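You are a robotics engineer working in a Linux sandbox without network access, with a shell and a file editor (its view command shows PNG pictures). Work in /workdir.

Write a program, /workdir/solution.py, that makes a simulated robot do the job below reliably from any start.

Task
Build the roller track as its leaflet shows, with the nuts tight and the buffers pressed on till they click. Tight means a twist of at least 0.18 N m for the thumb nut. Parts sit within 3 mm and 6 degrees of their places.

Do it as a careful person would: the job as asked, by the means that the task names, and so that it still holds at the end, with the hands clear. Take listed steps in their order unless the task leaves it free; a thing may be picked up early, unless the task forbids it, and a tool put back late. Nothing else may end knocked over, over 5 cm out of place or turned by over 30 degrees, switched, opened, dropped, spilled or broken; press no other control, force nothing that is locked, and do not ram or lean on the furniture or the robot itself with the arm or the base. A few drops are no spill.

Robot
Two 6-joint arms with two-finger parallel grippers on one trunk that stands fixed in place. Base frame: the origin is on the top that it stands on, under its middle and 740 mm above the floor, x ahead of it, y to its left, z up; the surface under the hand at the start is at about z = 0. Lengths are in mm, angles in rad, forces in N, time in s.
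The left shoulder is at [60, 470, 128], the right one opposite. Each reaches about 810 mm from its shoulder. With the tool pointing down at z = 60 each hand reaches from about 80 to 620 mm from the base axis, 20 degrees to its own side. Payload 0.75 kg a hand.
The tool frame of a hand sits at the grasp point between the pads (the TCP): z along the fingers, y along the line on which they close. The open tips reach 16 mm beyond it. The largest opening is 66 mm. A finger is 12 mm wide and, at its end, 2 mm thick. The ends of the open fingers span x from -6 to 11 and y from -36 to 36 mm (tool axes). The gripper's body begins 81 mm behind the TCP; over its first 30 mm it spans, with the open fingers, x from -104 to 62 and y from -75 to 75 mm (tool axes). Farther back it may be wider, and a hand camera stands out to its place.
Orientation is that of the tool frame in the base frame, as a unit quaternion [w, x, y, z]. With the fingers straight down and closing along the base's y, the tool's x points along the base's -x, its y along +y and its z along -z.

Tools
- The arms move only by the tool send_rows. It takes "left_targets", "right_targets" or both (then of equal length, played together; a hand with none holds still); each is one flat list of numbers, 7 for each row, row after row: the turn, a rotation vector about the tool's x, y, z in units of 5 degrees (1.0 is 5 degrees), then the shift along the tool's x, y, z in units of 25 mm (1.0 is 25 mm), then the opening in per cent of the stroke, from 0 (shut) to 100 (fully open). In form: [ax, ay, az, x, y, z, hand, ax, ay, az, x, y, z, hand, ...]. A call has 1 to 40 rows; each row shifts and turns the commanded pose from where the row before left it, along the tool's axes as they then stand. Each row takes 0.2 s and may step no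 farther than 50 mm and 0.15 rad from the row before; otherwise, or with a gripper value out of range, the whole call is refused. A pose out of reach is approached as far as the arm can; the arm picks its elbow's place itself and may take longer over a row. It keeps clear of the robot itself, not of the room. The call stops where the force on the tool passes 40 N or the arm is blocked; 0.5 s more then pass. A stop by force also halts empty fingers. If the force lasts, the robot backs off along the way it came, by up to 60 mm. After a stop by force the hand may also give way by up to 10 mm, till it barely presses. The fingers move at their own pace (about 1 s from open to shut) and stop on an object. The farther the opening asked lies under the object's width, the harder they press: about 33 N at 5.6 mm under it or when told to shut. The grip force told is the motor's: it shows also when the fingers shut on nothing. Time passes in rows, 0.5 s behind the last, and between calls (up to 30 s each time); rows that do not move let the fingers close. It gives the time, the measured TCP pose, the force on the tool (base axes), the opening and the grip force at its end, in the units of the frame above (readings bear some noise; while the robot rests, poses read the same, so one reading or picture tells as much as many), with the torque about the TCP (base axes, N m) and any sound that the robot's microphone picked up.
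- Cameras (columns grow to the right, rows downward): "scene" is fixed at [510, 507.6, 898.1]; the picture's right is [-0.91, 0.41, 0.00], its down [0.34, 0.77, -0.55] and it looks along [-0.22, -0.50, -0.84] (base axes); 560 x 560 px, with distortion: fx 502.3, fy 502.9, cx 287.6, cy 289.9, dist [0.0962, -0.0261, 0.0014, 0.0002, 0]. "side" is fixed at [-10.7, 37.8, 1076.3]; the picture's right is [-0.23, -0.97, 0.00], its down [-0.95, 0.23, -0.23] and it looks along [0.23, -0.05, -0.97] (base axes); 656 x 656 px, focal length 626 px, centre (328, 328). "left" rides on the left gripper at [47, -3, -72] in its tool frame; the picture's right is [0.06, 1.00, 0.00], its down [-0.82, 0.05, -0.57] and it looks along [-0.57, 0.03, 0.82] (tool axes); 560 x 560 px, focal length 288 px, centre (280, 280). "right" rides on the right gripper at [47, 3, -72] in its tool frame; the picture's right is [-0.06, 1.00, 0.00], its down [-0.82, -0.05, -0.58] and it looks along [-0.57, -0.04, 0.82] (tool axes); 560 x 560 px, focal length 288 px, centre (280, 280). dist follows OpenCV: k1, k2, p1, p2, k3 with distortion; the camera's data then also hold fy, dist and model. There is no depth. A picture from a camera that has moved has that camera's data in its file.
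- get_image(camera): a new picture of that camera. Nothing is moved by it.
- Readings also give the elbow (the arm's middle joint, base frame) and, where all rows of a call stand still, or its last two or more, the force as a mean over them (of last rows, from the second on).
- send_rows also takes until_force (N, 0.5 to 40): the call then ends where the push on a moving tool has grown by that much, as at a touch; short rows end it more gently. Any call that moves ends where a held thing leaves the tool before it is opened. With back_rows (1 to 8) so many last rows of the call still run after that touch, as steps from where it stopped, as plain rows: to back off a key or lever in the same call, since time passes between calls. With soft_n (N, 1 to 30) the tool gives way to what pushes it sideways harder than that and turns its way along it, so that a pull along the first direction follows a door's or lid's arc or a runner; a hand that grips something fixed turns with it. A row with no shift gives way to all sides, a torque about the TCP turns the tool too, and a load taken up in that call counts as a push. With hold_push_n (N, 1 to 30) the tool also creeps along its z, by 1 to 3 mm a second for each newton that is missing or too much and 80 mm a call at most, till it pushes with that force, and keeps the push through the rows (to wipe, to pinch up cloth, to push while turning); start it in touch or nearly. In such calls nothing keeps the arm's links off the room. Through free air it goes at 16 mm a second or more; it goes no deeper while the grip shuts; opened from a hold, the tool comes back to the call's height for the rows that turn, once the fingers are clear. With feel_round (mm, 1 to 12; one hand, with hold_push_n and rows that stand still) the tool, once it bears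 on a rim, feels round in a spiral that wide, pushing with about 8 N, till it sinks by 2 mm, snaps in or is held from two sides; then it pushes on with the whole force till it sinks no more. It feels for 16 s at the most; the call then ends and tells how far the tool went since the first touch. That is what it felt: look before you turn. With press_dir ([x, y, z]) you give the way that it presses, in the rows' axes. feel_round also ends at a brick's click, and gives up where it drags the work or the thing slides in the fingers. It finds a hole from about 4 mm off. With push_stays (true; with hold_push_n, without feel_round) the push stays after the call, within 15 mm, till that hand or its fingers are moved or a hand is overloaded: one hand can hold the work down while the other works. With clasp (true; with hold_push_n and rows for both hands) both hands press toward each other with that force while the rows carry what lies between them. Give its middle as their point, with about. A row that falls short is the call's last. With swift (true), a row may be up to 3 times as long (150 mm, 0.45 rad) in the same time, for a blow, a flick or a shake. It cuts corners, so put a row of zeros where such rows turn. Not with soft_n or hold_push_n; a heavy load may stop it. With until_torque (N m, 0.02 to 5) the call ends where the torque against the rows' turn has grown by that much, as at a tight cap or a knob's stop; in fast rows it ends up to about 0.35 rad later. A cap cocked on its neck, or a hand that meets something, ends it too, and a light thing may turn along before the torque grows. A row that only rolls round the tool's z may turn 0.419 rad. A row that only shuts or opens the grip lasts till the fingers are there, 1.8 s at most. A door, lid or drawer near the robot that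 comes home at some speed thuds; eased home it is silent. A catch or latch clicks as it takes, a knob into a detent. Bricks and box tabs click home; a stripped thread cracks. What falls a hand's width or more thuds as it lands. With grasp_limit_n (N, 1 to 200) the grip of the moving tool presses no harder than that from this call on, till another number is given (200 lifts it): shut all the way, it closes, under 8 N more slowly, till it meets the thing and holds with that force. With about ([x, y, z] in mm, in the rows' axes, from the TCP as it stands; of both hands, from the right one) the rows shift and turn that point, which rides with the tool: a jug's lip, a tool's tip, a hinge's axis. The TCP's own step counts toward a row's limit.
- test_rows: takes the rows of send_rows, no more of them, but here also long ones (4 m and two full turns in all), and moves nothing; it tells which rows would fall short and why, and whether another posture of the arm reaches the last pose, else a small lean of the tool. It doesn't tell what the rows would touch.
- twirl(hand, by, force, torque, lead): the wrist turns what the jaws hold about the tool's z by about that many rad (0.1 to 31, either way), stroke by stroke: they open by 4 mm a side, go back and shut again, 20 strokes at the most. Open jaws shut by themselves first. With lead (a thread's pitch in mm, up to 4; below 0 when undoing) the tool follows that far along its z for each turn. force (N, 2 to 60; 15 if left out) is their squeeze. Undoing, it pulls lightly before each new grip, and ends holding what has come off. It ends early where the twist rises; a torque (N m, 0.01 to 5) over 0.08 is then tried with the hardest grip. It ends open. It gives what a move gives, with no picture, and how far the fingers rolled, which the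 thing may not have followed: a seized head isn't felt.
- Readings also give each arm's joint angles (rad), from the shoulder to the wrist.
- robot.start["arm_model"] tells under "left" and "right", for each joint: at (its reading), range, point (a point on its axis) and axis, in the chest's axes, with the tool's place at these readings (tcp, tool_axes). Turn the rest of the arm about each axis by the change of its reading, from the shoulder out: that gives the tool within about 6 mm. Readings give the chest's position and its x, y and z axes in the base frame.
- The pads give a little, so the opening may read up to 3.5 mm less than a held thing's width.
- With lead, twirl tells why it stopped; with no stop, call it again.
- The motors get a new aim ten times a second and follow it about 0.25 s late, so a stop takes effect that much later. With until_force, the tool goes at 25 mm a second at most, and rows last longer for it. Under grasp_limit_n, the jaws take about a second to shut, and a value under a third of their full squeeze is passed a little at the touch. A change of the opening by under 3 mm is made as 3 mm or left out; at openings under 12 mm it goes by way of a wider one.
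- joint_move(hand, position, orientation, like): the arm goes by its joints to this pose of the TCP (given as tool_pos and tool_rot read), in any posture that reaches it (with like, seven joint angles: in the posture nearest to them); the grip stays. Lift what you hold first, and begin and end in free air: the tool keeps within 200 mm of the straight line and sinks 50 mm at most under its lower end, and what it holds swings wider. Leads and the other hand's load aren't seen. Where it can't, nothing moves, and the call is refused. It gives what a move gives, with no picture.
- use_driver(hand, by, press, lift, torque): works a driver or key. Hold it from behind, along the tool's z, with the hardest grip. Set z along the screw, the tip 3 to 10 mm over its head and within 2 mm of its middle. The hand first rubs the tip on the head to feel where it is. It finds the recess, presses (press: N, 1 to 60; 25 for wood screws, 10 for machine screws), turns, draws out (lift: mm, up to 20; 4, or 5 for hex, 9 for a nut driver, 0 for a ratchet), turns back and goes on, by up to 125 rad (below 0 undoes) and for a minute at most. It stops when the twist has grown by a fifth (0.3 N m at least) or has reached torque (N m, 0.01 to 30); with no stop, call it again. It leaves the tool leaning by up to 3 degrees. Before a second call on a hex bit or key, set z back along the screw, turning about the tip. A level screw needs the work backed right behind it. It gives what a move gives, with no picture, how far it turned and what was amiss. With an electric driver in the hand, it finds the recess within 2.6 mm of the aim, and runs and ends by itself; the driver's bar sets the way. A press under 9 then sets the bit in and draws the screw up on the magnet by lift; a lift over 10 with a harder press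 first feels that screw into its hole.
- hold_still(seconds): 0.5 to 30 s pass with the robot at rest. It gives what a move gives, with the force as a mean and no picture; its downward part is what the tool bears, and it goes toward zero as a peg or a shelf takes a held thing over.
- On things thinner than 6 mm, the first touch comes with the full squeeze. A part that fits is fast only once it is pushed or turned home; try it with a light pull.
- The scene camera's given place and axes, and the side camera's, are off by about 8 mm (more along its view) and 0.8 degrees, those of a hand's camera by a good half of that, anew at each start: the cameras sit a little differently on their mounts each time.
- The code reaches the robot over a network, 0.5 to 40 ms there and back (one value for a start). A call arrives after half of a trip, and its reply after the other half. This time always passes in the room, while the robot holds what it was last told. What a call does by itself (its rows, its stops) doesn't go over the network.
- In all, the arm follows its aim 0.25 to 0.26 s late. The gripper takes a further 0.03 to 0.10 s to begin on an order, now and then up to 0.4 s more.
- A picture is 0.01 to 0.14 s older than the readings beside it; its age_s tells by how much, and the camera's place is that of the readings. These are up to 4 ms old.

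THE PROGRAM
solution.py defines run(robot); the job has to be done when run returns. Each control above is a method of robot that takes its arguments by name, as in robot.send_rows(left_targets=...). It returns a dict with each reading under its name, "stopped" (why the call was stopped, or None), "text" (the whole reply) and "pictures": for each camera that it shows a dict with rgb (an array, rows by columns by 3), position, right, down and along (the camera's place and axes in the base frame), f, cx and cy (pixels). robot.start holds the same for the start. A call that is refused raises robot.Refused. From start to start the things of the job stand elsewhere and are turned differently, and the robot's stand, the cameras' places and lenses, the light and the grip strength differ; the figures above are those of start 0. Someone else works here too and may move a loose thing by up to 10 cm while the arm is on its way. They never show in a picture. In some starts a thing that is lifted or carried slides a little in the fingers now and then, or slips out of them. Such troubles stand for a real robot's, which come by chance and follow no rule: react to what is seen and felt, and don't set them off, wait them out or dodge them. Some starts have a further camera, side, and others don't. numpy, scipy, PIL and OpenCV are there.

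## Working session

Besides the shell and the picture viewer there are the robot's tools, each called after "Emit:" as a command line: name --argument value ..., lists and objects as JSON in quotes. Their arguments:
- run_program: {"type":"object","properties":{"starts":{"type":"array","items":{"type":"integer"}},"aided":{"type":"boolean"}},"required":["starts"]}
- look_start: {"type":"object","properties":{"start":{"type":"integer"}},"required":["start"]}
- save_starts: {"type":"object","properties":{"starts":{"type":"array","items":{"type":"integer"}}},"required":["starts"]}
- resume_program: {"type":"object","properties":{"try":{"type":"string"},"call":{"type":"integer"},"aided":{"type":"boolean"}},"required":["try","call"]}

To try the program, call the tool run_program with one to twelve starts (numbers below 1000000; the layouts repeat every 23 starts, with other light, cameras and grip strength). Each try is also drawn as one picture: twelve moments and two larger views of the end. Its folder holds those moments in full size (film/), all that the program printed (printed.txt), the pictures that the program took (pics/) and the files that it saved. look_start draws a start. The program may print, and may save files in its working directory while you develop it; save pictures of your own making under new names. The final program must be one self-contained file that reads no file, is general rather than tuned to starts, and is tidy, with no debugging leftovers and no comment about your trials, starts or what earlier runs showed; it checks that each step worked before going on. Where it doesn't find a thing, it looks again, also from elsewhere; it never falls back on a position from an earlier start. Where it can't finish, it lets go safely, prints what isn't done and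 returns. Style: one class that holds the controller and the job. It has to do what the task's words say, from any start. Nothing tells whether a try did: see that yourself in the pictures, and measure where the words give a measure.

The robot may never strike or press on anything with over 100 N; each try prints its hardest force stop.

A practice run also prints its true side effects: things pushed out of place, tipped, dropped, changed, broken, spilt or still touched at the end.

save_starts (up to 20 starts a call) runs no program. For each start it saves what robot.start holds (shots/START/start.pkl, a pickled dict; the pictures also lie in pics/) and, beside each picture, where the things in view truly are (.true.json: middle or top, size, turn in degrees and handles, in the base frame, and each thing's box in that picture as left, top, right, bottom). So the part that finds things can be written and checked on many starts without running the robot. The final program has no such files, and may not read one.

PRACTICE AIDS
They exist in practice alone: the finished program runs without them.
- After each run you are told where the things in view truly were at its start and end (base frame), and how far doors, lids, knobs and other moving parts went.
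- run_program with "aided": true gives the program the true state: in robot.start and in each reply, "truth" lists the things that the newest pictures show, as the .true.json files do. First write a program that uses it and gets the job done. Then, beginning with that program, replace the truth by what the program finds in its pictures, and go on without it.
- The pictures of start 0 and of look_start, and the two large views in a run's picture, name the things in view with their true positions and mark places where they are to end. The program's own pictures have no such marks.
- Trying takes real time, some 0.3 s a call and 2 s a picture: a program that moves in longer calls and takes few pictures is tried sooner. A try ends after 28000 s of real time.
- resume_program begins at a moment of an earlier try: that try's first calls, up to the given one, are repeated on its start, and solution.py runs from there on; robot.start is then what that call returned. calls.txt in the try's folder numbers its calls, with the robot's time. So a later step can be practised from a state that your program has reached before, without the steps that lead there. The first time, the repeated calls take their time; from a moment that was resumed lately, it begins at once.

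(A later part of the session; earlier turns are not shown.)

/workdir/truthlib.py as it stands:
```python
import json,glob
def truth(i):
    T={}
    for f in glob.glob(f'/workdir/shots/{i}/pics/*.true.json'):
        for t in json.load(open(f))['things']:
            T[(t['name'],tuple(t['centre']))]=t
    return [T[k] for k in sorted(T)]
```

Emit:
run_program --starts '[0]' --aided true

```text
start 0: the program ran to its end; ended at 29 s after 37 calls; force stops 0; side effects: none; picture: runs/004_start0/film.png
truly, at the start (base frame, mm): track frame middle [289.0, -20.0, 38.0], turned -94.0 degrees; steel roller middle [232.0, 296.0, 22.0], turned 14.0 degrees; steel roller middle [318.0, 317.0, 22.0], turned 14.0 degrees; brake roller middle [189.0, 286.0, 22.0], turned 14.0 degrees; steel roller middle [403.0, 337.0, 22.0], turned 14.0 degrees; steel roller middle [275.0, 306.0, 22.0], turned 14.0 degrees; brake roller middle [360.0, 327.0, 22.0], turned 14.0 degrees; guide rail middle [424.0, -5.0, 9.0], turned -93.0 degrees; guide rail middle [470.0, -32.0, 9.0], turned -90.0 degrees; stop plate middle [440.0, -286.0, 45.0], turned -77.0 degrees; route flag middle [463.0, -390.0, 66.0], turned -77.0 degrees; rubber buffer middle [137.0, 22.0, 11.0], turned -73.0 degrees; thumb nut middle [213.0, -312.0, 9.0], turned 111.0 degrees; thumb nut middle [352.0, -386.0, 9.0], turned 120.0 degrees; rubber buffer middle [49.0, -158.0, 11.0], turned 78.0 degrees; thumb nut middle [334.0, -316.0, 9.0], turned 163.0 degrees
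truly, at the end (base frame, mm): track frame middle [289.0, -20.0, 38.0], turned -94.0 degrees; steel roller middle [232.0, 296.0, 22.0], turned 14.0 degrees; steel roller middle [318.0, 317.0, 22.0], turned 14.0 degrees; brake roller middle [189.0, 286.0, 22.0], turned 14.0 degrees; steel roller middle [403.0, 337.0, 22.0], turned 14.0 degrees; steel roller middle [275.0, 306.0, 22.0], turned 14.0 degrees; brake roller middle [360.0, 327.0, 22.0], turned 14.0 degrees; guide rail middle [424.0, -5.0, 9.0], turned -93.0 degrees; guide rail middle [470.0, -32.0, 9.0], turned -90.0 degrees; stop plate middle [440.0, -286.0, 45.0], turned -77.0 degrees; route flag middle [463.0, -390.0, 66.0], turned -77.0 degrees; rubber buffer middle [137.0, 22.0, 11.0], turned -73.0 degrees; thumb nut middle [213.0, -312.0, 9.0], turned 111.0 degrees; thumb nut middle [352.0, -386.0, 9.0], turned 120.0 degrees; rubber buffer middle [49.0, -158.0, 11.0], turned 78.0 degrees; thumb nut middle [334.0, -316.0, 9.0], turned 163.0 degrees
, 'left_joint angles', 'left_elbow', 'right_tool_pos', 'right_tool_rot', 'right_contact_force', 'right_wrist_torque', 'right_grip_width', 'right_grip_force', 'right_joint angles', 'right_elbow', "left joints allow a turn about the tool's z of", 'chest position', 'chest axes', 'truth', 'pictures'])
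right goal [ 330. -100.  250.] err [-1.  -3.1  1.7] [0. 0. 0.] F [-2.9, -4.5, -3.0] None [] 0.58
pic right 1 0.45
taken dict_keys(['stopped', 'text', 'taken', 'truth', 'pictures'])
right goal [430. -80. 200.] err [-0.6  0.3 -0.7] [-0.2  0.8 -0. ] F [-3.2, -4.1, -1.5] None [] 0.8
pic right 2 0.42
right goal [430.  40. 200.] err [  2.1 -55.7   1.1] [ 0.2  0.1 -0.1] F [-1.3, -2.1, 0.3] None [] 0.72
pic right 3 0.59
right goal [260. -30. 200.] err [  2.4 -52.8 -13.1] [-1.3  0.3  0.1] F [4.1, 4.3, 0.8] None [] 1.25
pic right 4 0.44
right goal [ 260. -130.  130.] err [ -0.5 -51.8  -6.3] [-1.   0.7  0.1] F [3.0, 3.3, -0.2] None [] 0.8
pic right 5 0.44
right goal [260. -30. 130.] err [  0.5 -57.1  -0.8] [-0.2 -0.5  0. ] F [-3.0, -4.3, -0.2] None [] 0.67
pic right 6 0.39
right goal [260.  60. 130.] err [  0.4 -55.   -1.8] [-0.2 -0.5  0. ] F [-3.8, -7.4, -1.4] None [] 0.75
pic right 7 0.58
right goal [ 330. -130.  110.] err [ -2.4 -55.2  -9.7] [-0.9  1.1 -0.1] F [3.8, 3.2, 0.3] None [] 1.03
pic right 8 0.46
right goal [330. -30. 110.] err [ -2.2 -59.1   0.7] [ 0.1 -0.2 -0.2] F [-2.8, -3.5, -1.0] None [] 0.68
pic right 9 0.43
right goal [330.  60. 110.] err [ -1.6 -56.4   1.7] [-0.1 -0.2 -0.1] F [-3.5, -6.0, -1.6] None [] 0.69
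pic right 10 0.36
right goal [ 290. -150.  120.] err [  0.1 -55.6  -6.1] [-1.   0.6 -0.3] F [3.0, 3.2, 0.4] None [] 1.72
pic right 11 0.65
right goal [290. -50. 120.] err [ -3.5 -61.4  -1.2] [-0.  -0.2 -0.2] F [-1.7, -2.8, -1.1] None [] 0.72
pic right 12 0.53
right goal [ 380. -320.  170.] err [ -1.  -53.2 -10.3] [0.1 1.3 0.6] F [0.1, 0.2, -2.5] None [] 1.69
pic right 13 0.44
right goal [ 330. -330.   60.] err [  1.7 -56.3   1.6] [0.5 0.5 0.1] F [2.1, 0.6, -0.4] None [] 0.8
pic right 14 0.72
right goal [ 230. -300.   60.] err [  2.2 -56.   -2.6] [ 0.2  0.3 -0.2] F [2.5, 1.5, 0.5] None [] 0.7
pic right 15 0.5
right goal [ 230. -300.  200.] err [ -1.  -55.7  -6.6] [ 0.   0.7 -0.1] F [0.7, -0.4, -2.0] None [] 0.78
pic scene 16 0.6
left goal [280. 310. 150.] err [-0.2 -2.7  3.7] [-0.8 -0.9 -0.5] F [1.0, 1.0, 2.1] None [] 0.88
pic left 17 0.44
left goal [280. 310.  90.] err [ 0.5 -1.6 -0.8] [-0.   1.3  0.1] F [3.5, -1.0, 1.1] None [] 0.66
pic left 18 0.42
```

```bash
cd /workdir; ls . runs/004_start0 runs/004_start0/pics | head -120; head -c 4500 runs/004_start0/printed.txt; head -20 runs/004_start0/calls.txt
```

```text
.:
pics
runs
shots
solution.py
start0
truthlib.py

runs/004_start0:
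calls.txt
film
film.png
log.pkl
pics
printed.txt
solution.py

runs/004_start0/pics:
000_left.json
000_left.png
000_right.json
000_right.png
000_scene.json
000_scene.png
000_side.json
000_side.png
003_right.json
003_right.png
005_right.json
005_right.png
008_right.json
008_right.png
010_right.json
010_right.png
012_right.json
012_right.png
014_right.json
014_right.png
017_right.json
017_right.png
019_right.json
019_right.png
021_right.json
021_right.png
023_right.json
023_right.png
026_right.json
026_right.png
028_right.json
028_right.png
030_right.json
030_right.png
033_right.json
033_right.png
035_right.json
035_right.png
037_scene.json
037_scene.png
039_left.json
039_left.png
041_left.json
041_left.png
/workdir/runs/004_start0 ['.link', 'solution.py', 'printed.txt', 'pics'] ['Refused', 'start'] True
left goal [250. 330. 250.] err [ 0.3 -5.4 -0.4] [ 0.1  0.5 -0.1] F [2.7, -1.2, 2.3] None [] 1.13
time: 2.0
left_tool_pos: [250.3, 324.6, 249.6]
left_tool_rot: [-0.004, 0.001, 1.0, 0.001]
left_contact_force: [2.7, -1.2, 2.3]
left_wrist_torque: [0.07, 0.06, 0.02]
left_grip_width: 66.0
left_grip_force: 0.0
left_joint angles: [0.649, -0.387, 0.0, 1.888, 0.003, 1.648, 0.646]
left_elbow: [12.9, 505.2, 427.9]
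right_tool_pos: [309.0, -173.5, 253.6]
right_tool_rot: [-0.003, 0.0, 1.0, -0.005]
right_contact_force: [0.2, 0.4, 0.3]
right_wrist_torque: [0.01, 0.04, 0.02]
right_grip_width: 66.0
right_grip_force: 0.0
right_joint angles: [0.873, 0.106, 0.0, 1.353, -0.002, 1.695, 0.871]
right_elbow: [119.0, -400.0, 419.9]
left joints allow a turn about the tool's z of: [3.665, -2.269]
chest position: [-0.1, -0.1, 128.2]
chest axes: [[1.0, 0.0, 0.0], [0.0, 1.0, 0.0], [0.0, 0.0, 1.0]]
dict_keys(['stopped', 'text', 'time', 'left_tool_pos', 'left_tool_rot', 'left_contact_force', 'left_wrist_torque', 'left_grip_width', 'left_grip_force', 'left_joint angles', 'left_elbow', 'right_tool_pos', 'right_tool_rot', 'right_contact_force', 'right_wrist_torque', 'right_grip_width', 'right_grip_force', 'right_joint angles', 'right_elbow', "left joints allow a turn about the tool's z of", 'chest position', 'chest axes', 'truth', 'pictures'])
right goal [ 330. -100.  250.] err [-1.  -3.1  1.7] [0. 0. 0.] F [-2.9, -4.5, -3.0] None [] 0.58
pic right 1 0.45
taken dict_keys(['stopped', 'text', 'taken', 'truth', 'pictures'])
right goal [430. -80. 200.] err [-0.6  0.3 -0.7] [-0.2  0.8 -0. ] F [-3.2, -4.1, -1.5] None [] 0.8
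pic right 2 0.42
right goal [430.  40. 200.] err [  2.1 -55.7   1.1] [ 0.2  0.1 -0.1] F [-1.3, -2.1, 0.3] None [] 0.72
pic right 3 0.59
right goal [260. -30. 200.] err [  2.4 -52.8 -13.1] [-1.3  0.3  0.1] F [4.1, 4.3, 0.8] None [] 1.25
pic right 4 0.44
right goal [ 260. -130.  130.] err [ -0.5 -51.8  -6.3] [-1.   0.7  0.1] F [3.0, 3.3, -0.2] None [] 0.8
pic right 5 0.44
right goal [260. -30. 130.] err [  0.5 -57.1  -0.8] [-0.2 -0.5  0. ] F [-3.0, -4.3, -0.2] None [] 0.67
pic right 6 0.39
right goal [260.  60. 130.] err [  0.4 -55.   -1.8] [-0.2 -0.5  0. ] F [-3.8, -7.4, -1.4] None [] 0.75
pic right 7 0.58
right goal [ 330. -130.  110.] err [ -2.4 -55.2  -9.7] [-0.9  1.1 -0.1] F [3.8, 3.2, 0.3] None [] 1.03
pic right 8 0.46
right goal [330. -30. 110.] err [ -2.2 -59.1   0.7] [ 0.1 -0.2 -0.2] F [-2.8, -3.5, -1.0] None [] 0.68
pic right 9 0.43
right goal [330.  60. 110.] err [ -1.6 -56.4   1.7] [-0.1 -0.2 -0.1] F [-3.5, -6.0, -1.6] None [] 0.69
pic right 10 0.36
right goal [ 290. -150.  120.] err [  0.1 -55.6  -6.1] [-1.   0.6 -0.3] F [3.0, 3.2, 0.4] None [] 1.72
pic right 11 0.65
right goal [290. -50. 120.] err [ -3.5 -61.4  -1.2] [-0.  -0.2 -0.2] F [-1.7, -2.8, -1.1] None [] 0.72
pic right 12 0.53
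right goal [ 380. -320.  170.] err [ -1.  -53.2 -10.3] [0.1 1.3 0.6] F [0.1, 0.2, -2.5] None [] 1.69
pic right 13 0.44
right goal [ 330. -330.   60.] err [  1.7 -56.3   1.6] [0.5 0.5 0.1] F [2.1, 0.6, -0.4] None [] 0.8
pic right 14 0.72
right goal [ 230. -300.   60.] err [  2.2 -56.   -2.6] [ 0.2  0.3 -0.2] F [2.5, 1.5, 0.5] None [] 0.7
pic right 15 0.5
right goal [ 230. -300.  200.] err [ -1.  -55.7  -6.6] [ 0.   0.7 -0.1] F [0.7, -0.4, -2.0] None [] 0.78
pic scene 16 0.6
left goal [280. 310. 150.] err [-0.2 -2.7  3.7] [-0.8 -0.9 -0.5] F [1.0, 1.0, 2.1] None [] 0.88
pic left 17 0.44
left goal [280. 310.  90.] err [ 0.5 -1.6 -0.8] [-0.   1.3  0.1] F [3.5, -1.0, 1.1] None [] 0.66
pic left 18 0.42
1 2.0 s send_rows
2 2.9 s send_rows
3 2.9 s get_image
4 4.2 s send_rows
5 4.2 s get_image
6 5.4 s send_rows
7 5.4 s get_image
8 7.5 s send_rows
9 7.5 s get_image
10 8.9 s send_rows
11 8.9 s get_image
12 10.0 s send_rows
13 10.0 s get_image
14 11.2 s send_rows
15 11.2 s get_image
16 13.0 s send_rows
17 13.0 s get_image
18 14.1 s send_rows
19 14.1 s get_image
20 15.2 s send_rows
```

View /workdir/runs/004_start0/film.png

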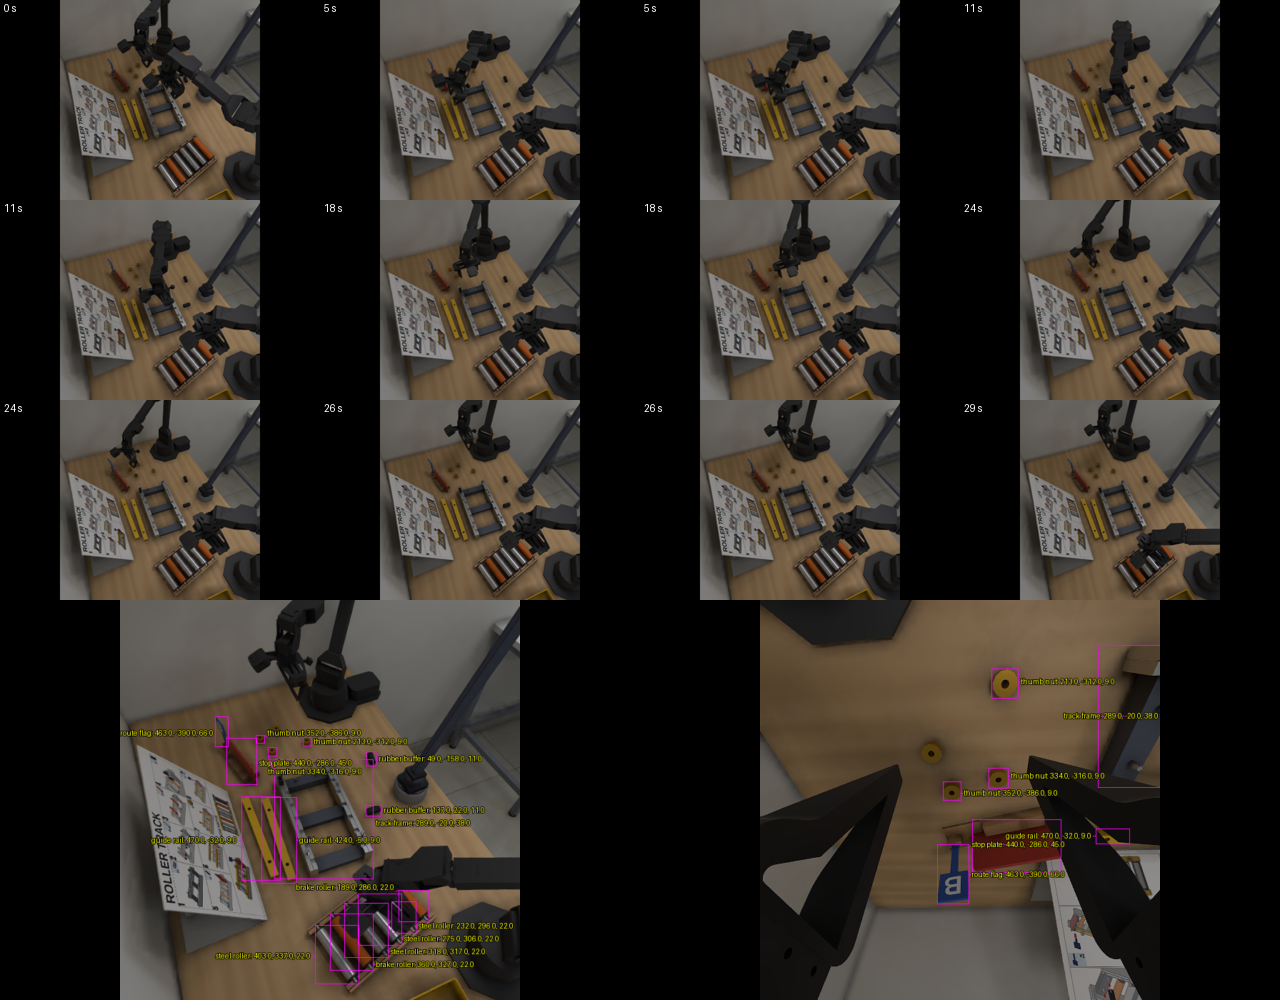

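```bash
cd /workdir; cat > mont.py <<'E'
import cv2, numpy as np, sys, glob, os
def mont(ims, out='/tmp/a.png', cols=3, size=None, labels=None, gain=1.0):
    o=[]
    for i,im in enumerate(ims):
        lab=labels[i] if labels else None
        if isinstance(im,str):
            lab=lab or os.path.basename(im); im=cv2.imread(im)
        if size: im=cv2.resize(im,(size,int(size*im.shape[0]/im.shape[1])),interpolation=cv2.INTER_AREA if size<im.shape[1] else cv2.INTER_CUBIC)
        im=np.clip(im*float(gain),0,255).astype(np.uint8)
        if lab: cv2.putText(im,str(lab),(3,14),0,0.5,(0,255,0),1)
        o.append(im)
    h=max(i.shape[0] for i in o); w=max(i.shape[1] for i in o)
    o=[np.pad(i,((0,h-i.shape[0]),(0,w-i.shape[1]),(0,0))) for i in o]
    while len(o)%cols: o.append(np.zeros_like(o[0]))
    cv2.imwrite(out,np.vstack([np.hstack(o[r:r+cols]) for r in range(0,len(o),cols)]))
if __name__=='__main__':
    cols=int(sys.argv[1]); size=int(sys.argv[2])
    mont(sys.argv[3:],cols=cols,size=size,gain=1.4)
E
cd runs/004_start0/pics; python3 ../../../mont.py 3 640 010_right.png 012_right.png 014_right.png 017_right.png 019_right.png 021_right.png 023_right.png 026_right.png 028_right.png; cp /tmp/a.png /tmp/b.png;  python3 ../../../mont.py 3 640 005_right.png 008_right.png 030_right.png 033_right.png 039_left.png 041_left.png
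```

```text
(no output)
```

View /tmp/b.png

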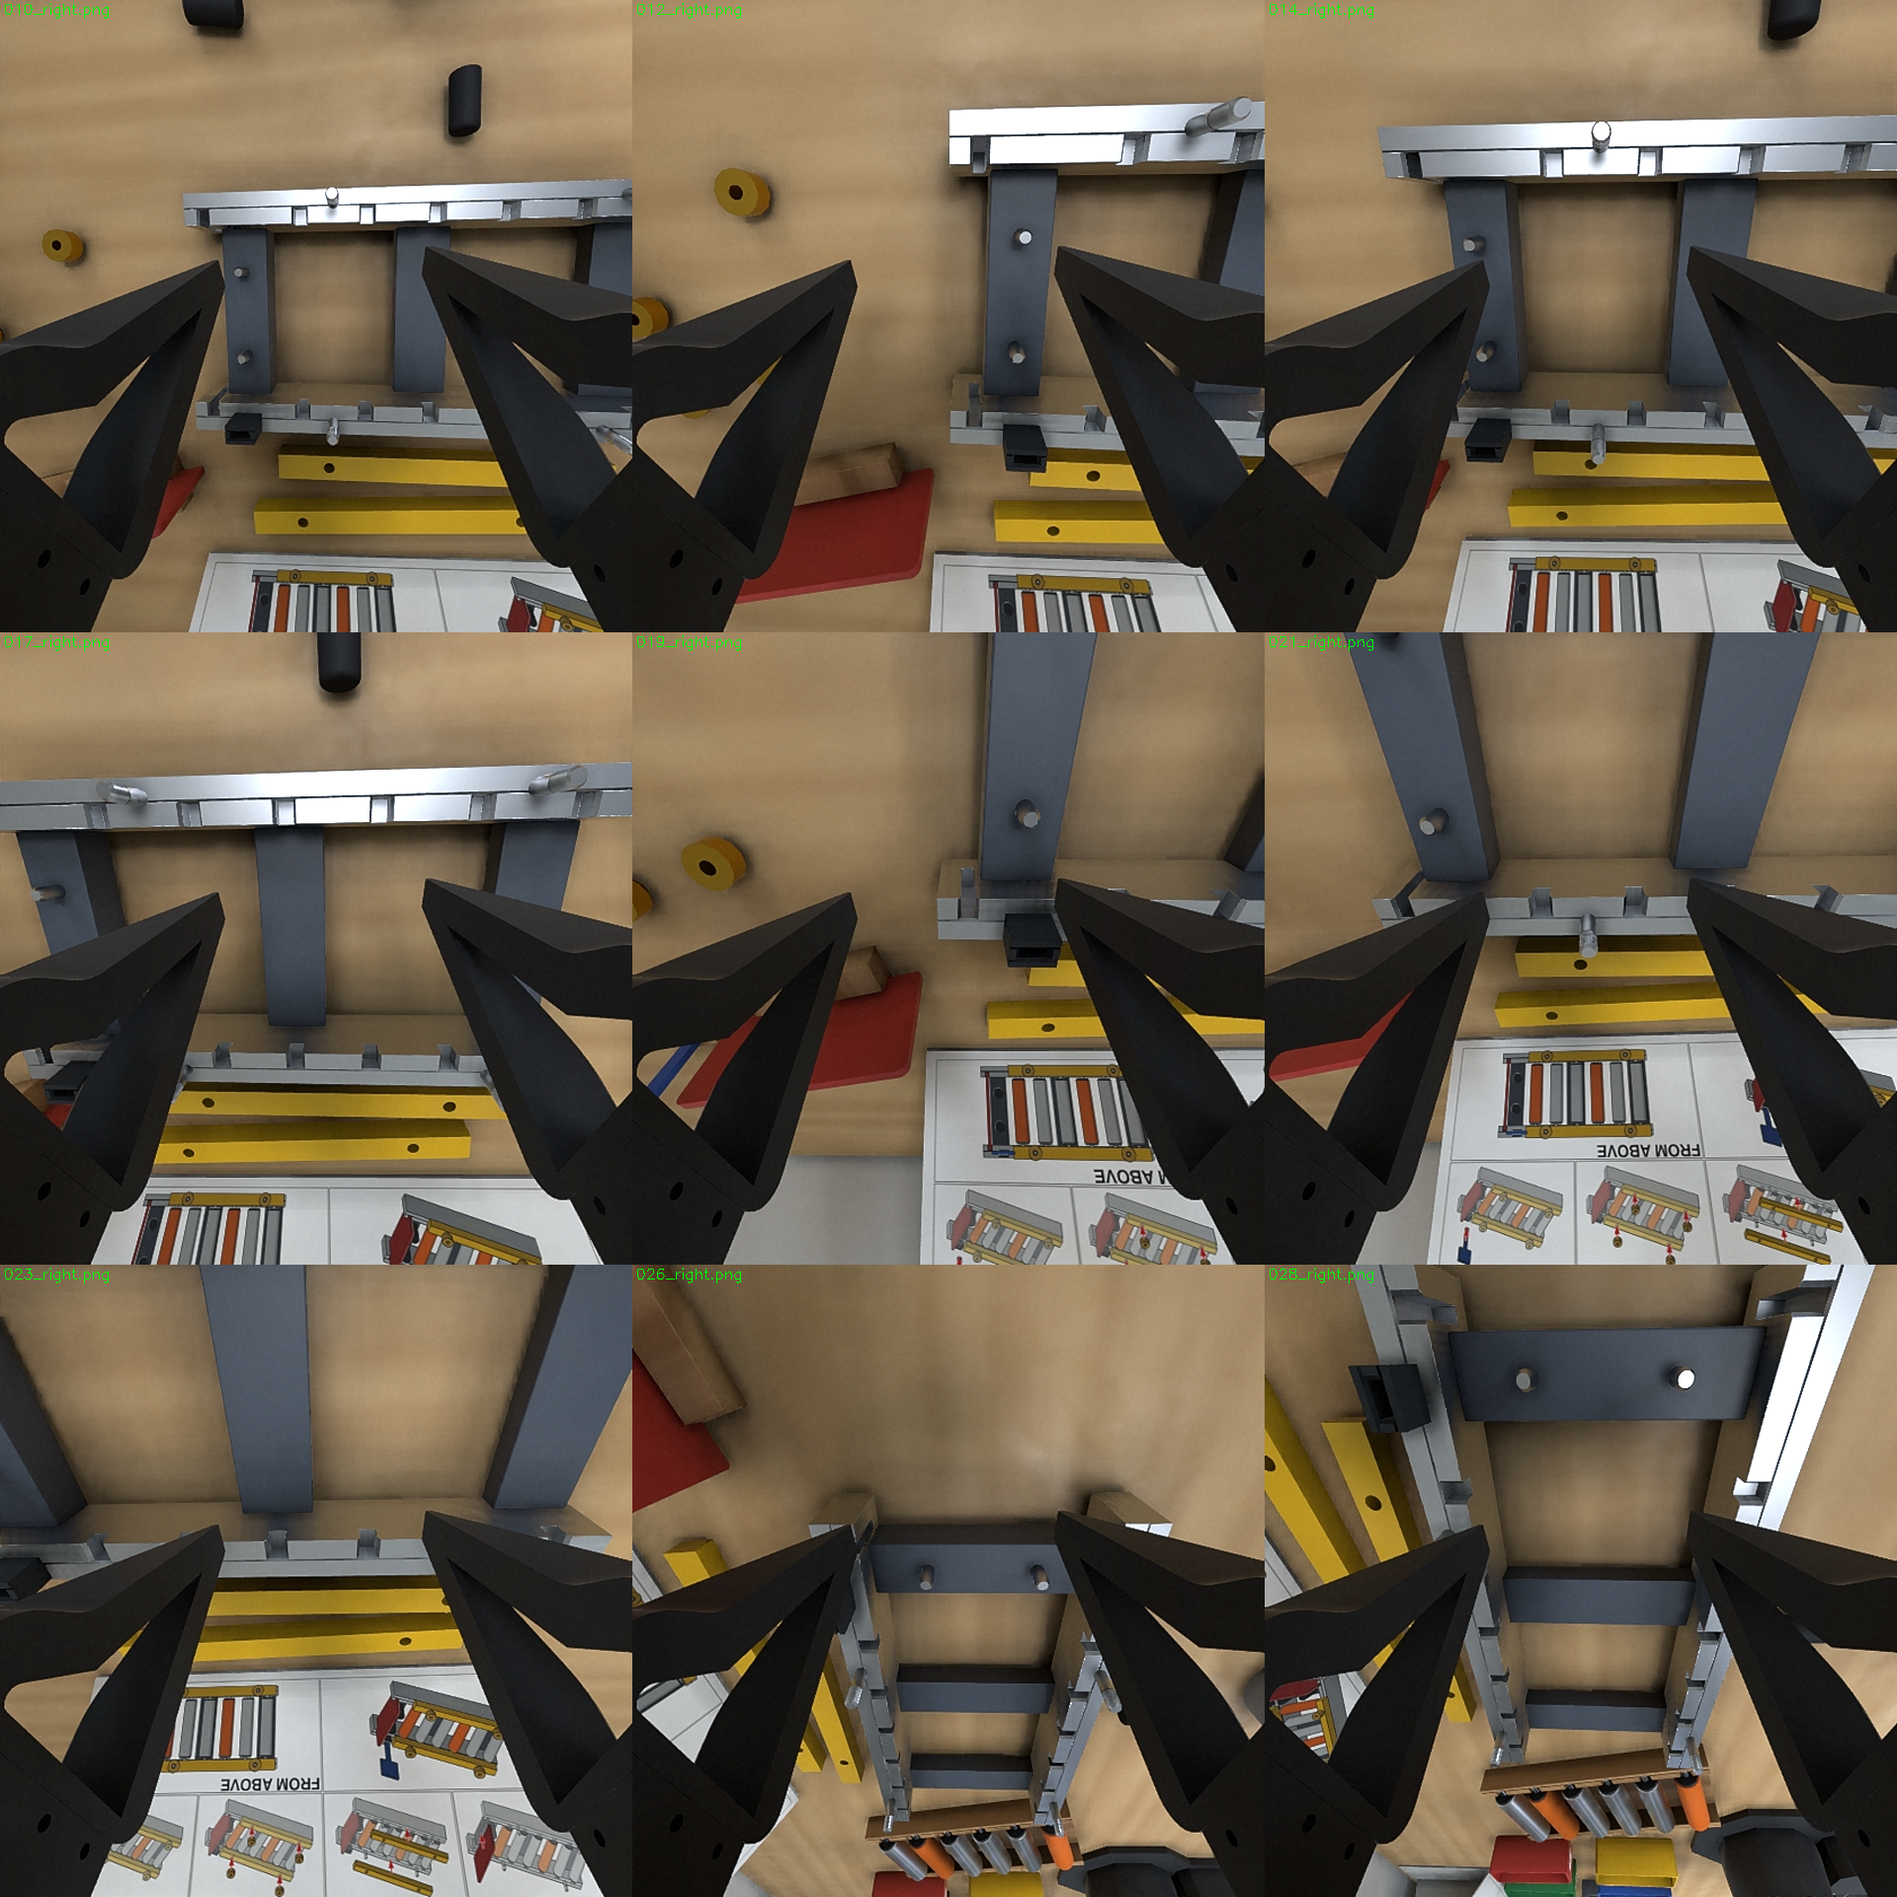

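View /tmp/a.png

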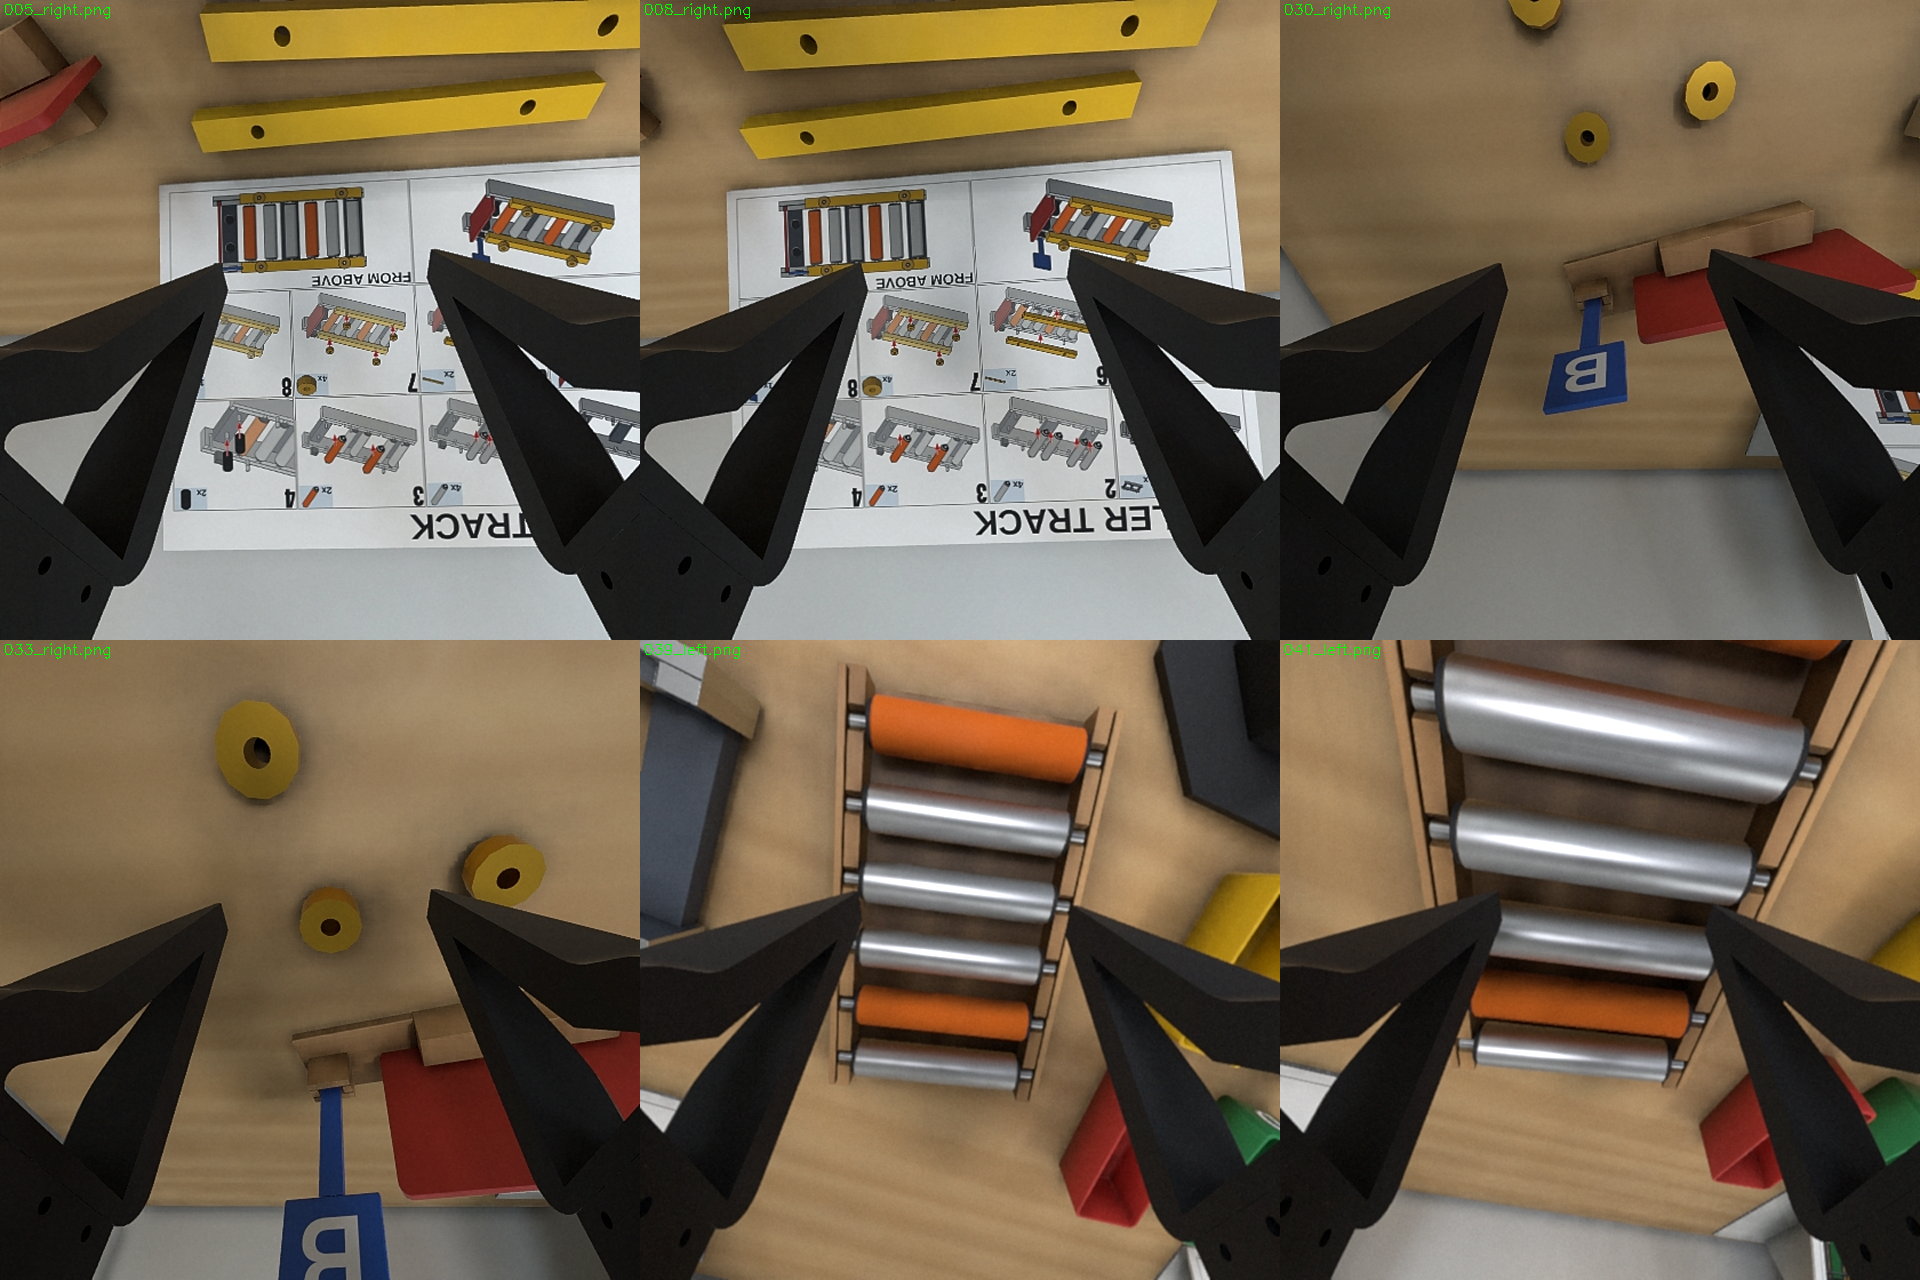

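```bash
cd /workdir; cat > zoom.py <<'E'
import cv2, numpy as np, sys
def zoom(f,x0,y0,x1,y1,k,gain=1.4,grid=20):
    im=cv2.imread(f) if isinstance(f,str) else f
    M=np.array([[k,0,-x0*k+k/2],[0,k,-y0*k+k/2]],float)
    o=cv2.warpAffine(im,M,(int((x1-x0)*k),int((y1-y0)*k)),flags=cv2.INTER_CUBIC)
    o=np.clip(o*float(gain),0,255).astype(np.uint8)
    if grid:
        for x in range(-(-x0//grid)*grid,x1,grid):
            X=int((x-x0)*k+k/2); cv2.line(o,(X,0),(X,6),(0,255,0)); cv2.putText(o,str(x),(X-10,17),0,0.38,(0,255,0))
        for y in range(-(-y0//grid)*grid,y1,grid):
            Y=int((y-y0)*k+k/2); cv2.line(o,(0,Y),(6,Y),(0,255,0)); cv2.putText(o,str(y),(8,Y+4),0,0.38,(0,255,0))
    return o
E
python3 -c "
from zoom import *
d='runs/004_start0/pics/'
a=zoom(d+'012_right.png',260,70,560,170,5,1.1)
b=zoom(d+'019_right.png',250,130,450,310,4,1.6); c=zoom(d+'021_right.png',190,190,365,310,4,1.6)
c=np.pad(c,((0,240),(0,0),(0,0)))
cv2.imwrite('/tmp/a.png',np.vstack([a,np.hstack([b,c])]))
"
```

```text
(no output)
```

View /tmp/a.png

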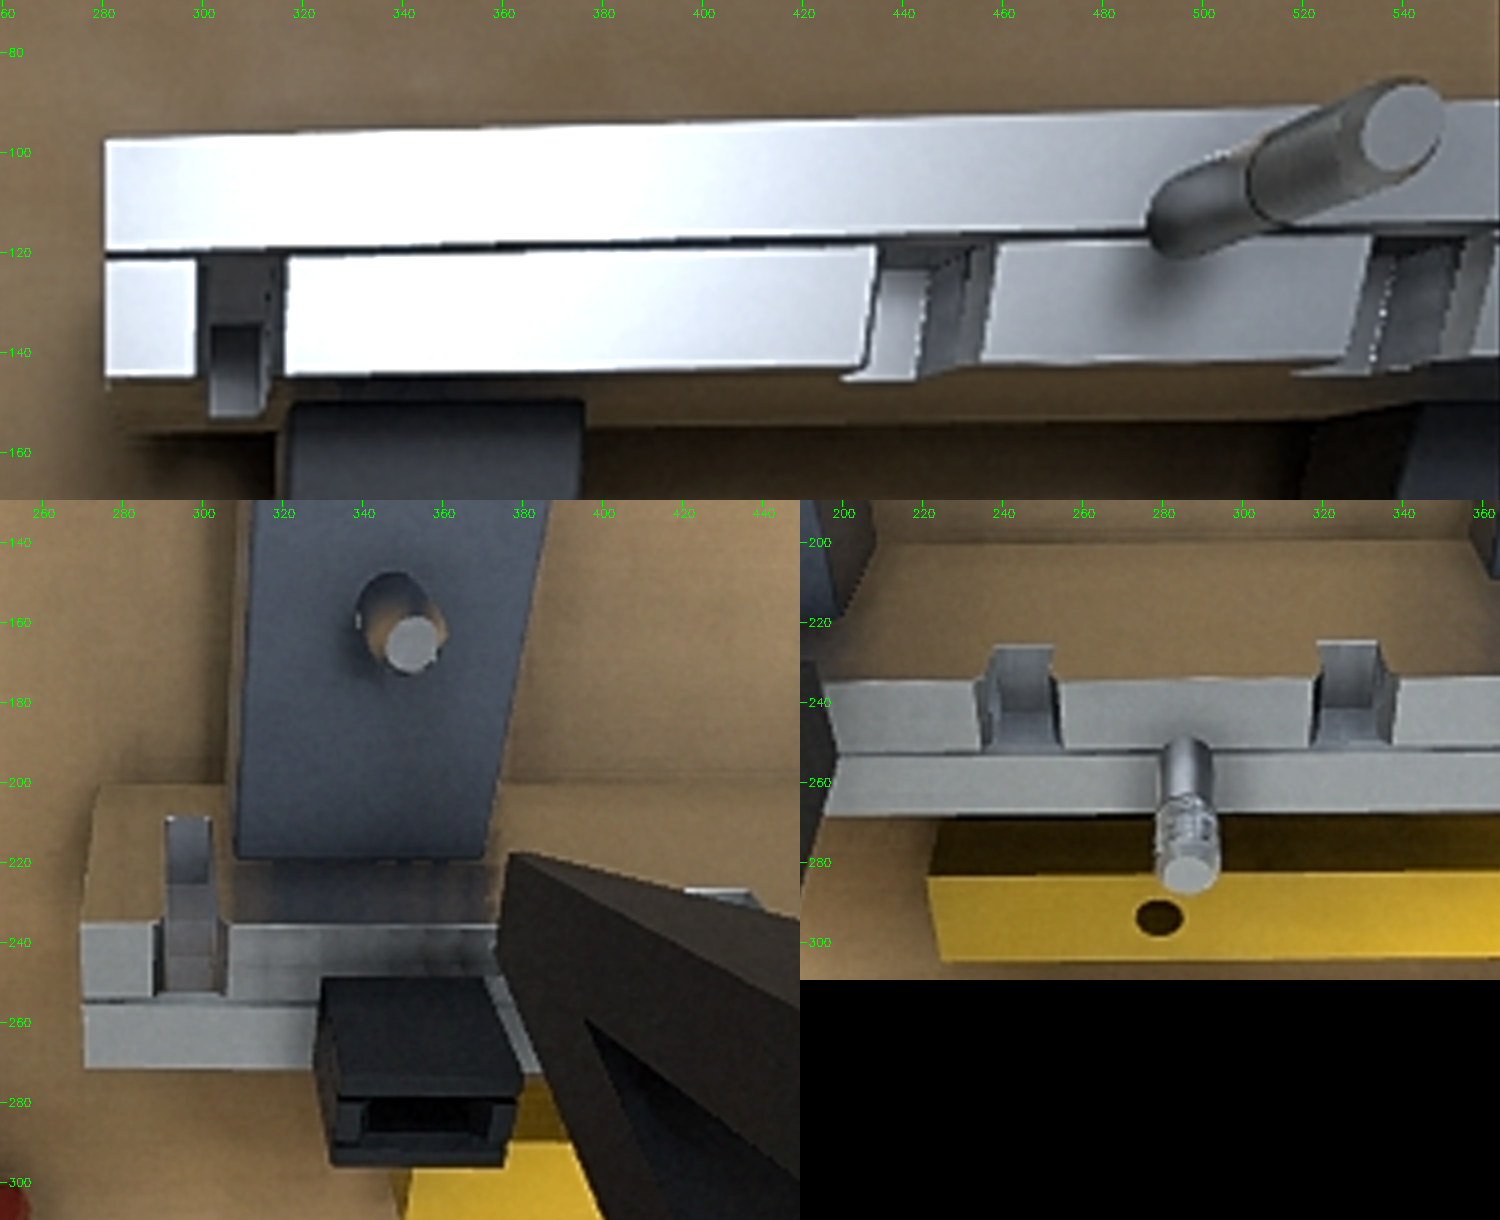

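```bash
cd /workdir; mkdir -p dev; mv mont.py zoom.py truthlib.py dev/; cd dev; cat > ba0.py <<'E'
import numpy as np, json
from scipy.optimize import least_squares
from scipy.spatial.transform import Rotation as Rot
names=dict(H=46,sA=60,sB=-130,Ys=76,Xp=135,Yp=30,Zp=35,c1a=150,c1b=120,c2a=10,c2b=-20,c3a=-120,c3b=-150,Zc=20,Yi=65,n6=85,p=44,xs=157,kx0=125,kx1=145,Zk=66,ky=87)
k=560/640
def m(x,y): return ((x%640+.5)*k-.5,(y%640+.5)*k-.5)
obs={'010':[('168.5,-87,H',m(186,197)),('168.5,87,H',m(199,436)),('sA,-Ys,76',m(335,197)),('sA,Ys,76',m(337,444)),('Xp,-Yp,Zp',m(241,275)),('Xp,Yp,Zp',m(244,364)),
 ('c1a,-Yi,Zc',m(226,232)),('c1b,-Yi,Zc',m(272,232)),('c1a,Yi,Zc',m(233,398)),('c1b,Yi,Zc',m(274,398)),('c2a,-Yi,Zc',m(403,231)),('c2b,-Yi,Zc',m(455,230)),('c2a,Yi,Zc',m(400,397)),('c2b,Yi,Zc',m(449,397))],
'012':[('168.5,-87,H',(280.5,97.5)),('168.5,-Yi,H',(280.5,144.5)),('xs,-Yi,H',(307.2,144.5)),('n6,-Yi,H',(443.7,142.3)),('n6-p,-Yi,H',(541.7,141)),('sA,-Ys,76',(540,94.5)),('sA,-Ys,H',(497,114)),('c1a,-Yi,Zc',(318,150.5)),('c1b,-Yi,Zc',(376.5,150)),
 ('168.5,87,H',m(961,448)),('Xp,-Yp,Zp',m(1037,240)),('Xp,Yp,Zp',m(1030,362)),('c1a,Yi,Zc',m(997,400)),('c1b,Yi,Zc',m(1050,400)),('kx1,ky,Zk',m(1018,477)),('kx0,ky,Zk',m(1058,477))],
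'017':[('sA,-Ys,76',m(107,801)),('sB,-Ys,76',m(584,784)),('Xp,-Yp,Zp',m(37,905)),('c2a,-Yi,Zc',m(258,839)),('c2b,-Yi,Zc',m(328,837)),('c2a,Yi,Zc',m(273,1038)),('c2b,Yi,Zc',m(329,1038)),('c1a,-Yi,Zc',m(17,843)),('c1b,-Yi,Zc',m(78,841)),('c3a,-Yi,Zc',m(507,832)),('c3b,-Yi,Zc',m(585,830)),('n6,-Yi,H',m(98,839)),('n6-5*p,-Yi,H',m(590,826)),('n6-2*p,Yi,H',m(300,1066)),('168.5,87,H',m(28,1090))],
'019':[('168.5,87,H',(270.5,271.5)),('168.5,Yi,H',(269.5,235.5)),('168.5,Yi,0',(274,200.5)),('xs,Yi,H',(297,235.5)),('c1a,Yi,Zc',(308.5,219)),('c1b,Yi,Zc',(370,219)),('Xp,Yp,Zp',(352,165.5)),('Xp,Yp,Zc',(347,157)),('kx1,ky,Zk',(332,295.7)),('kx0,ky,Zk',(375.5,296.3))],
'028':[('Xp,Yp,Zp',m(1541,1396)),('Xp,-Yp,Zp',m(1706,1395)),('c1a,Yi,Zc',m(1468,1348)),('c1a,-Yi,Zc',m(1787,1344)),('c1b,Yi,Zc',m(1485,1438)),('c1b,-Yi,Zc',m(1766,1436)),('c2b,Yi,Zc',m(1529,1644)),('c2b,-Yi,Zc',m(1706,1644)),('c3b,Yi,Zc',m(1545,1749)),('c3b,-Yi,Zc',m(1683,1752)),('sB,Ys,76',m(1516,1782)),('sB,-Ys,76',m(1722,1788)),('kx1,ky,Zk',m(1368,1382))],
'023':[('c2a,Yi,Zc',m(246,1531)),('c2b,Yi,Zc',m(317,1531)),('c3a,Yi,Zc',m(500,1527)),('c3b,Yi,Zc',m(573,1525)),('-168.5,87,H',m(612,1587)),('n6-2*p,Yi,H',m(281,1561)),('n6-3*p,Yi,H',m(374,1560)),('n6,Yi,H',m(95,1564)),('c1b,Yi,Zc',m(55,1543))]}
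Rf=Rot.from_euler('z',-94,degrees=True).as_matrix(); pf=np.array([289,-20,0.])
x0=list(names.values())
for n in obs:
    j=json.load(open(f'../runs/004_start0/pics/{n}_right.json')); R=Rf.T@np.array([j['right'],j['down'],j['along']]).T
    x0+=list(Rot.from_matrix(R).as_rotvec())+list(Rf.T@(np.array(j['position'])-pf))
x0=np.array(x0,float);N=len(names)
def res(x):
    P=dict(zip(names,x)); r=[]
    for i,n in enumerate(obs):
        c=x[N+6*i:N+6*i+6];R=Rot.from_rotvec(c[:3]).as_matrix()
        for e,uv in obs[n]:
            q=R.T@(np.array(eval(e,{},P))-c[3:]); r+=list(q[:2]/q[2]*288.3+279.5-uv)
    return np.r_[r,(x-x0)[:N]*0.001]
s=least_squares(res,x0,loss='soft_l1')
print({a:round(b,1) for a,b in zip(names,s.x.tolist())}, np.sqrt(np.mean(s.fun**2)))
for i,n in enumerate(obs):
    c=s.x[N+6*i:N+6*i+6];c0=x0[N+6*i:N+6*i+6]
    print(n,(Rf@(c[3:]-c0[3:])).round(1),Rf@np.degrees((Rot.from_rotvec(c[:3])*Rot.from_rotvec(c0[:3]).inv()).as_rotvec()).round(1))
E
python3 ba0.py
```

```text
{'H': 50.0, 'sA': 63.8, 'sB': -116.3, 'Ys': 77.4, 'Xp': 131.9, 'Yp': 32.2, 'Zp': 46.2, 'c1a': 148.1, 'c1b': 114.5, 'c2a': 15.4, 'c2b': -21.6, 'c3a': -114.2, 'c3b': -152.1, 'Zc': 28.2, 'Yi': 64.5, 'n6': 86.4, 'p': 45.3, 'xs': 154.8, 'kx0': 118.5, 'kx1': 138.3, 'Zk': 73.4, 'ky': 83.1} 1.3824048043930346
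010 [-0.8 -1.7  8.2] [-0.91663725 -1.64005371 -1.7       ]
012 [-2.2  2.6  6.3] [-2.31322692 -1.54239464 -1.        ]
017 [-8.7 -0.5  2.8] [-1.14893095 -3.52844975 -1.9       ]
019 [-3.4  1.2  6.5] [-1.25288204 -0.71434347 -0.3       ]
028 [ 1.4 -4.3  7.1] [ 0.37322037 -1.83049353 -1.3       ]
023 [-26.5   1.9 -14. ] [ -1.22215201 -11.7433532   -2.6       ]
```

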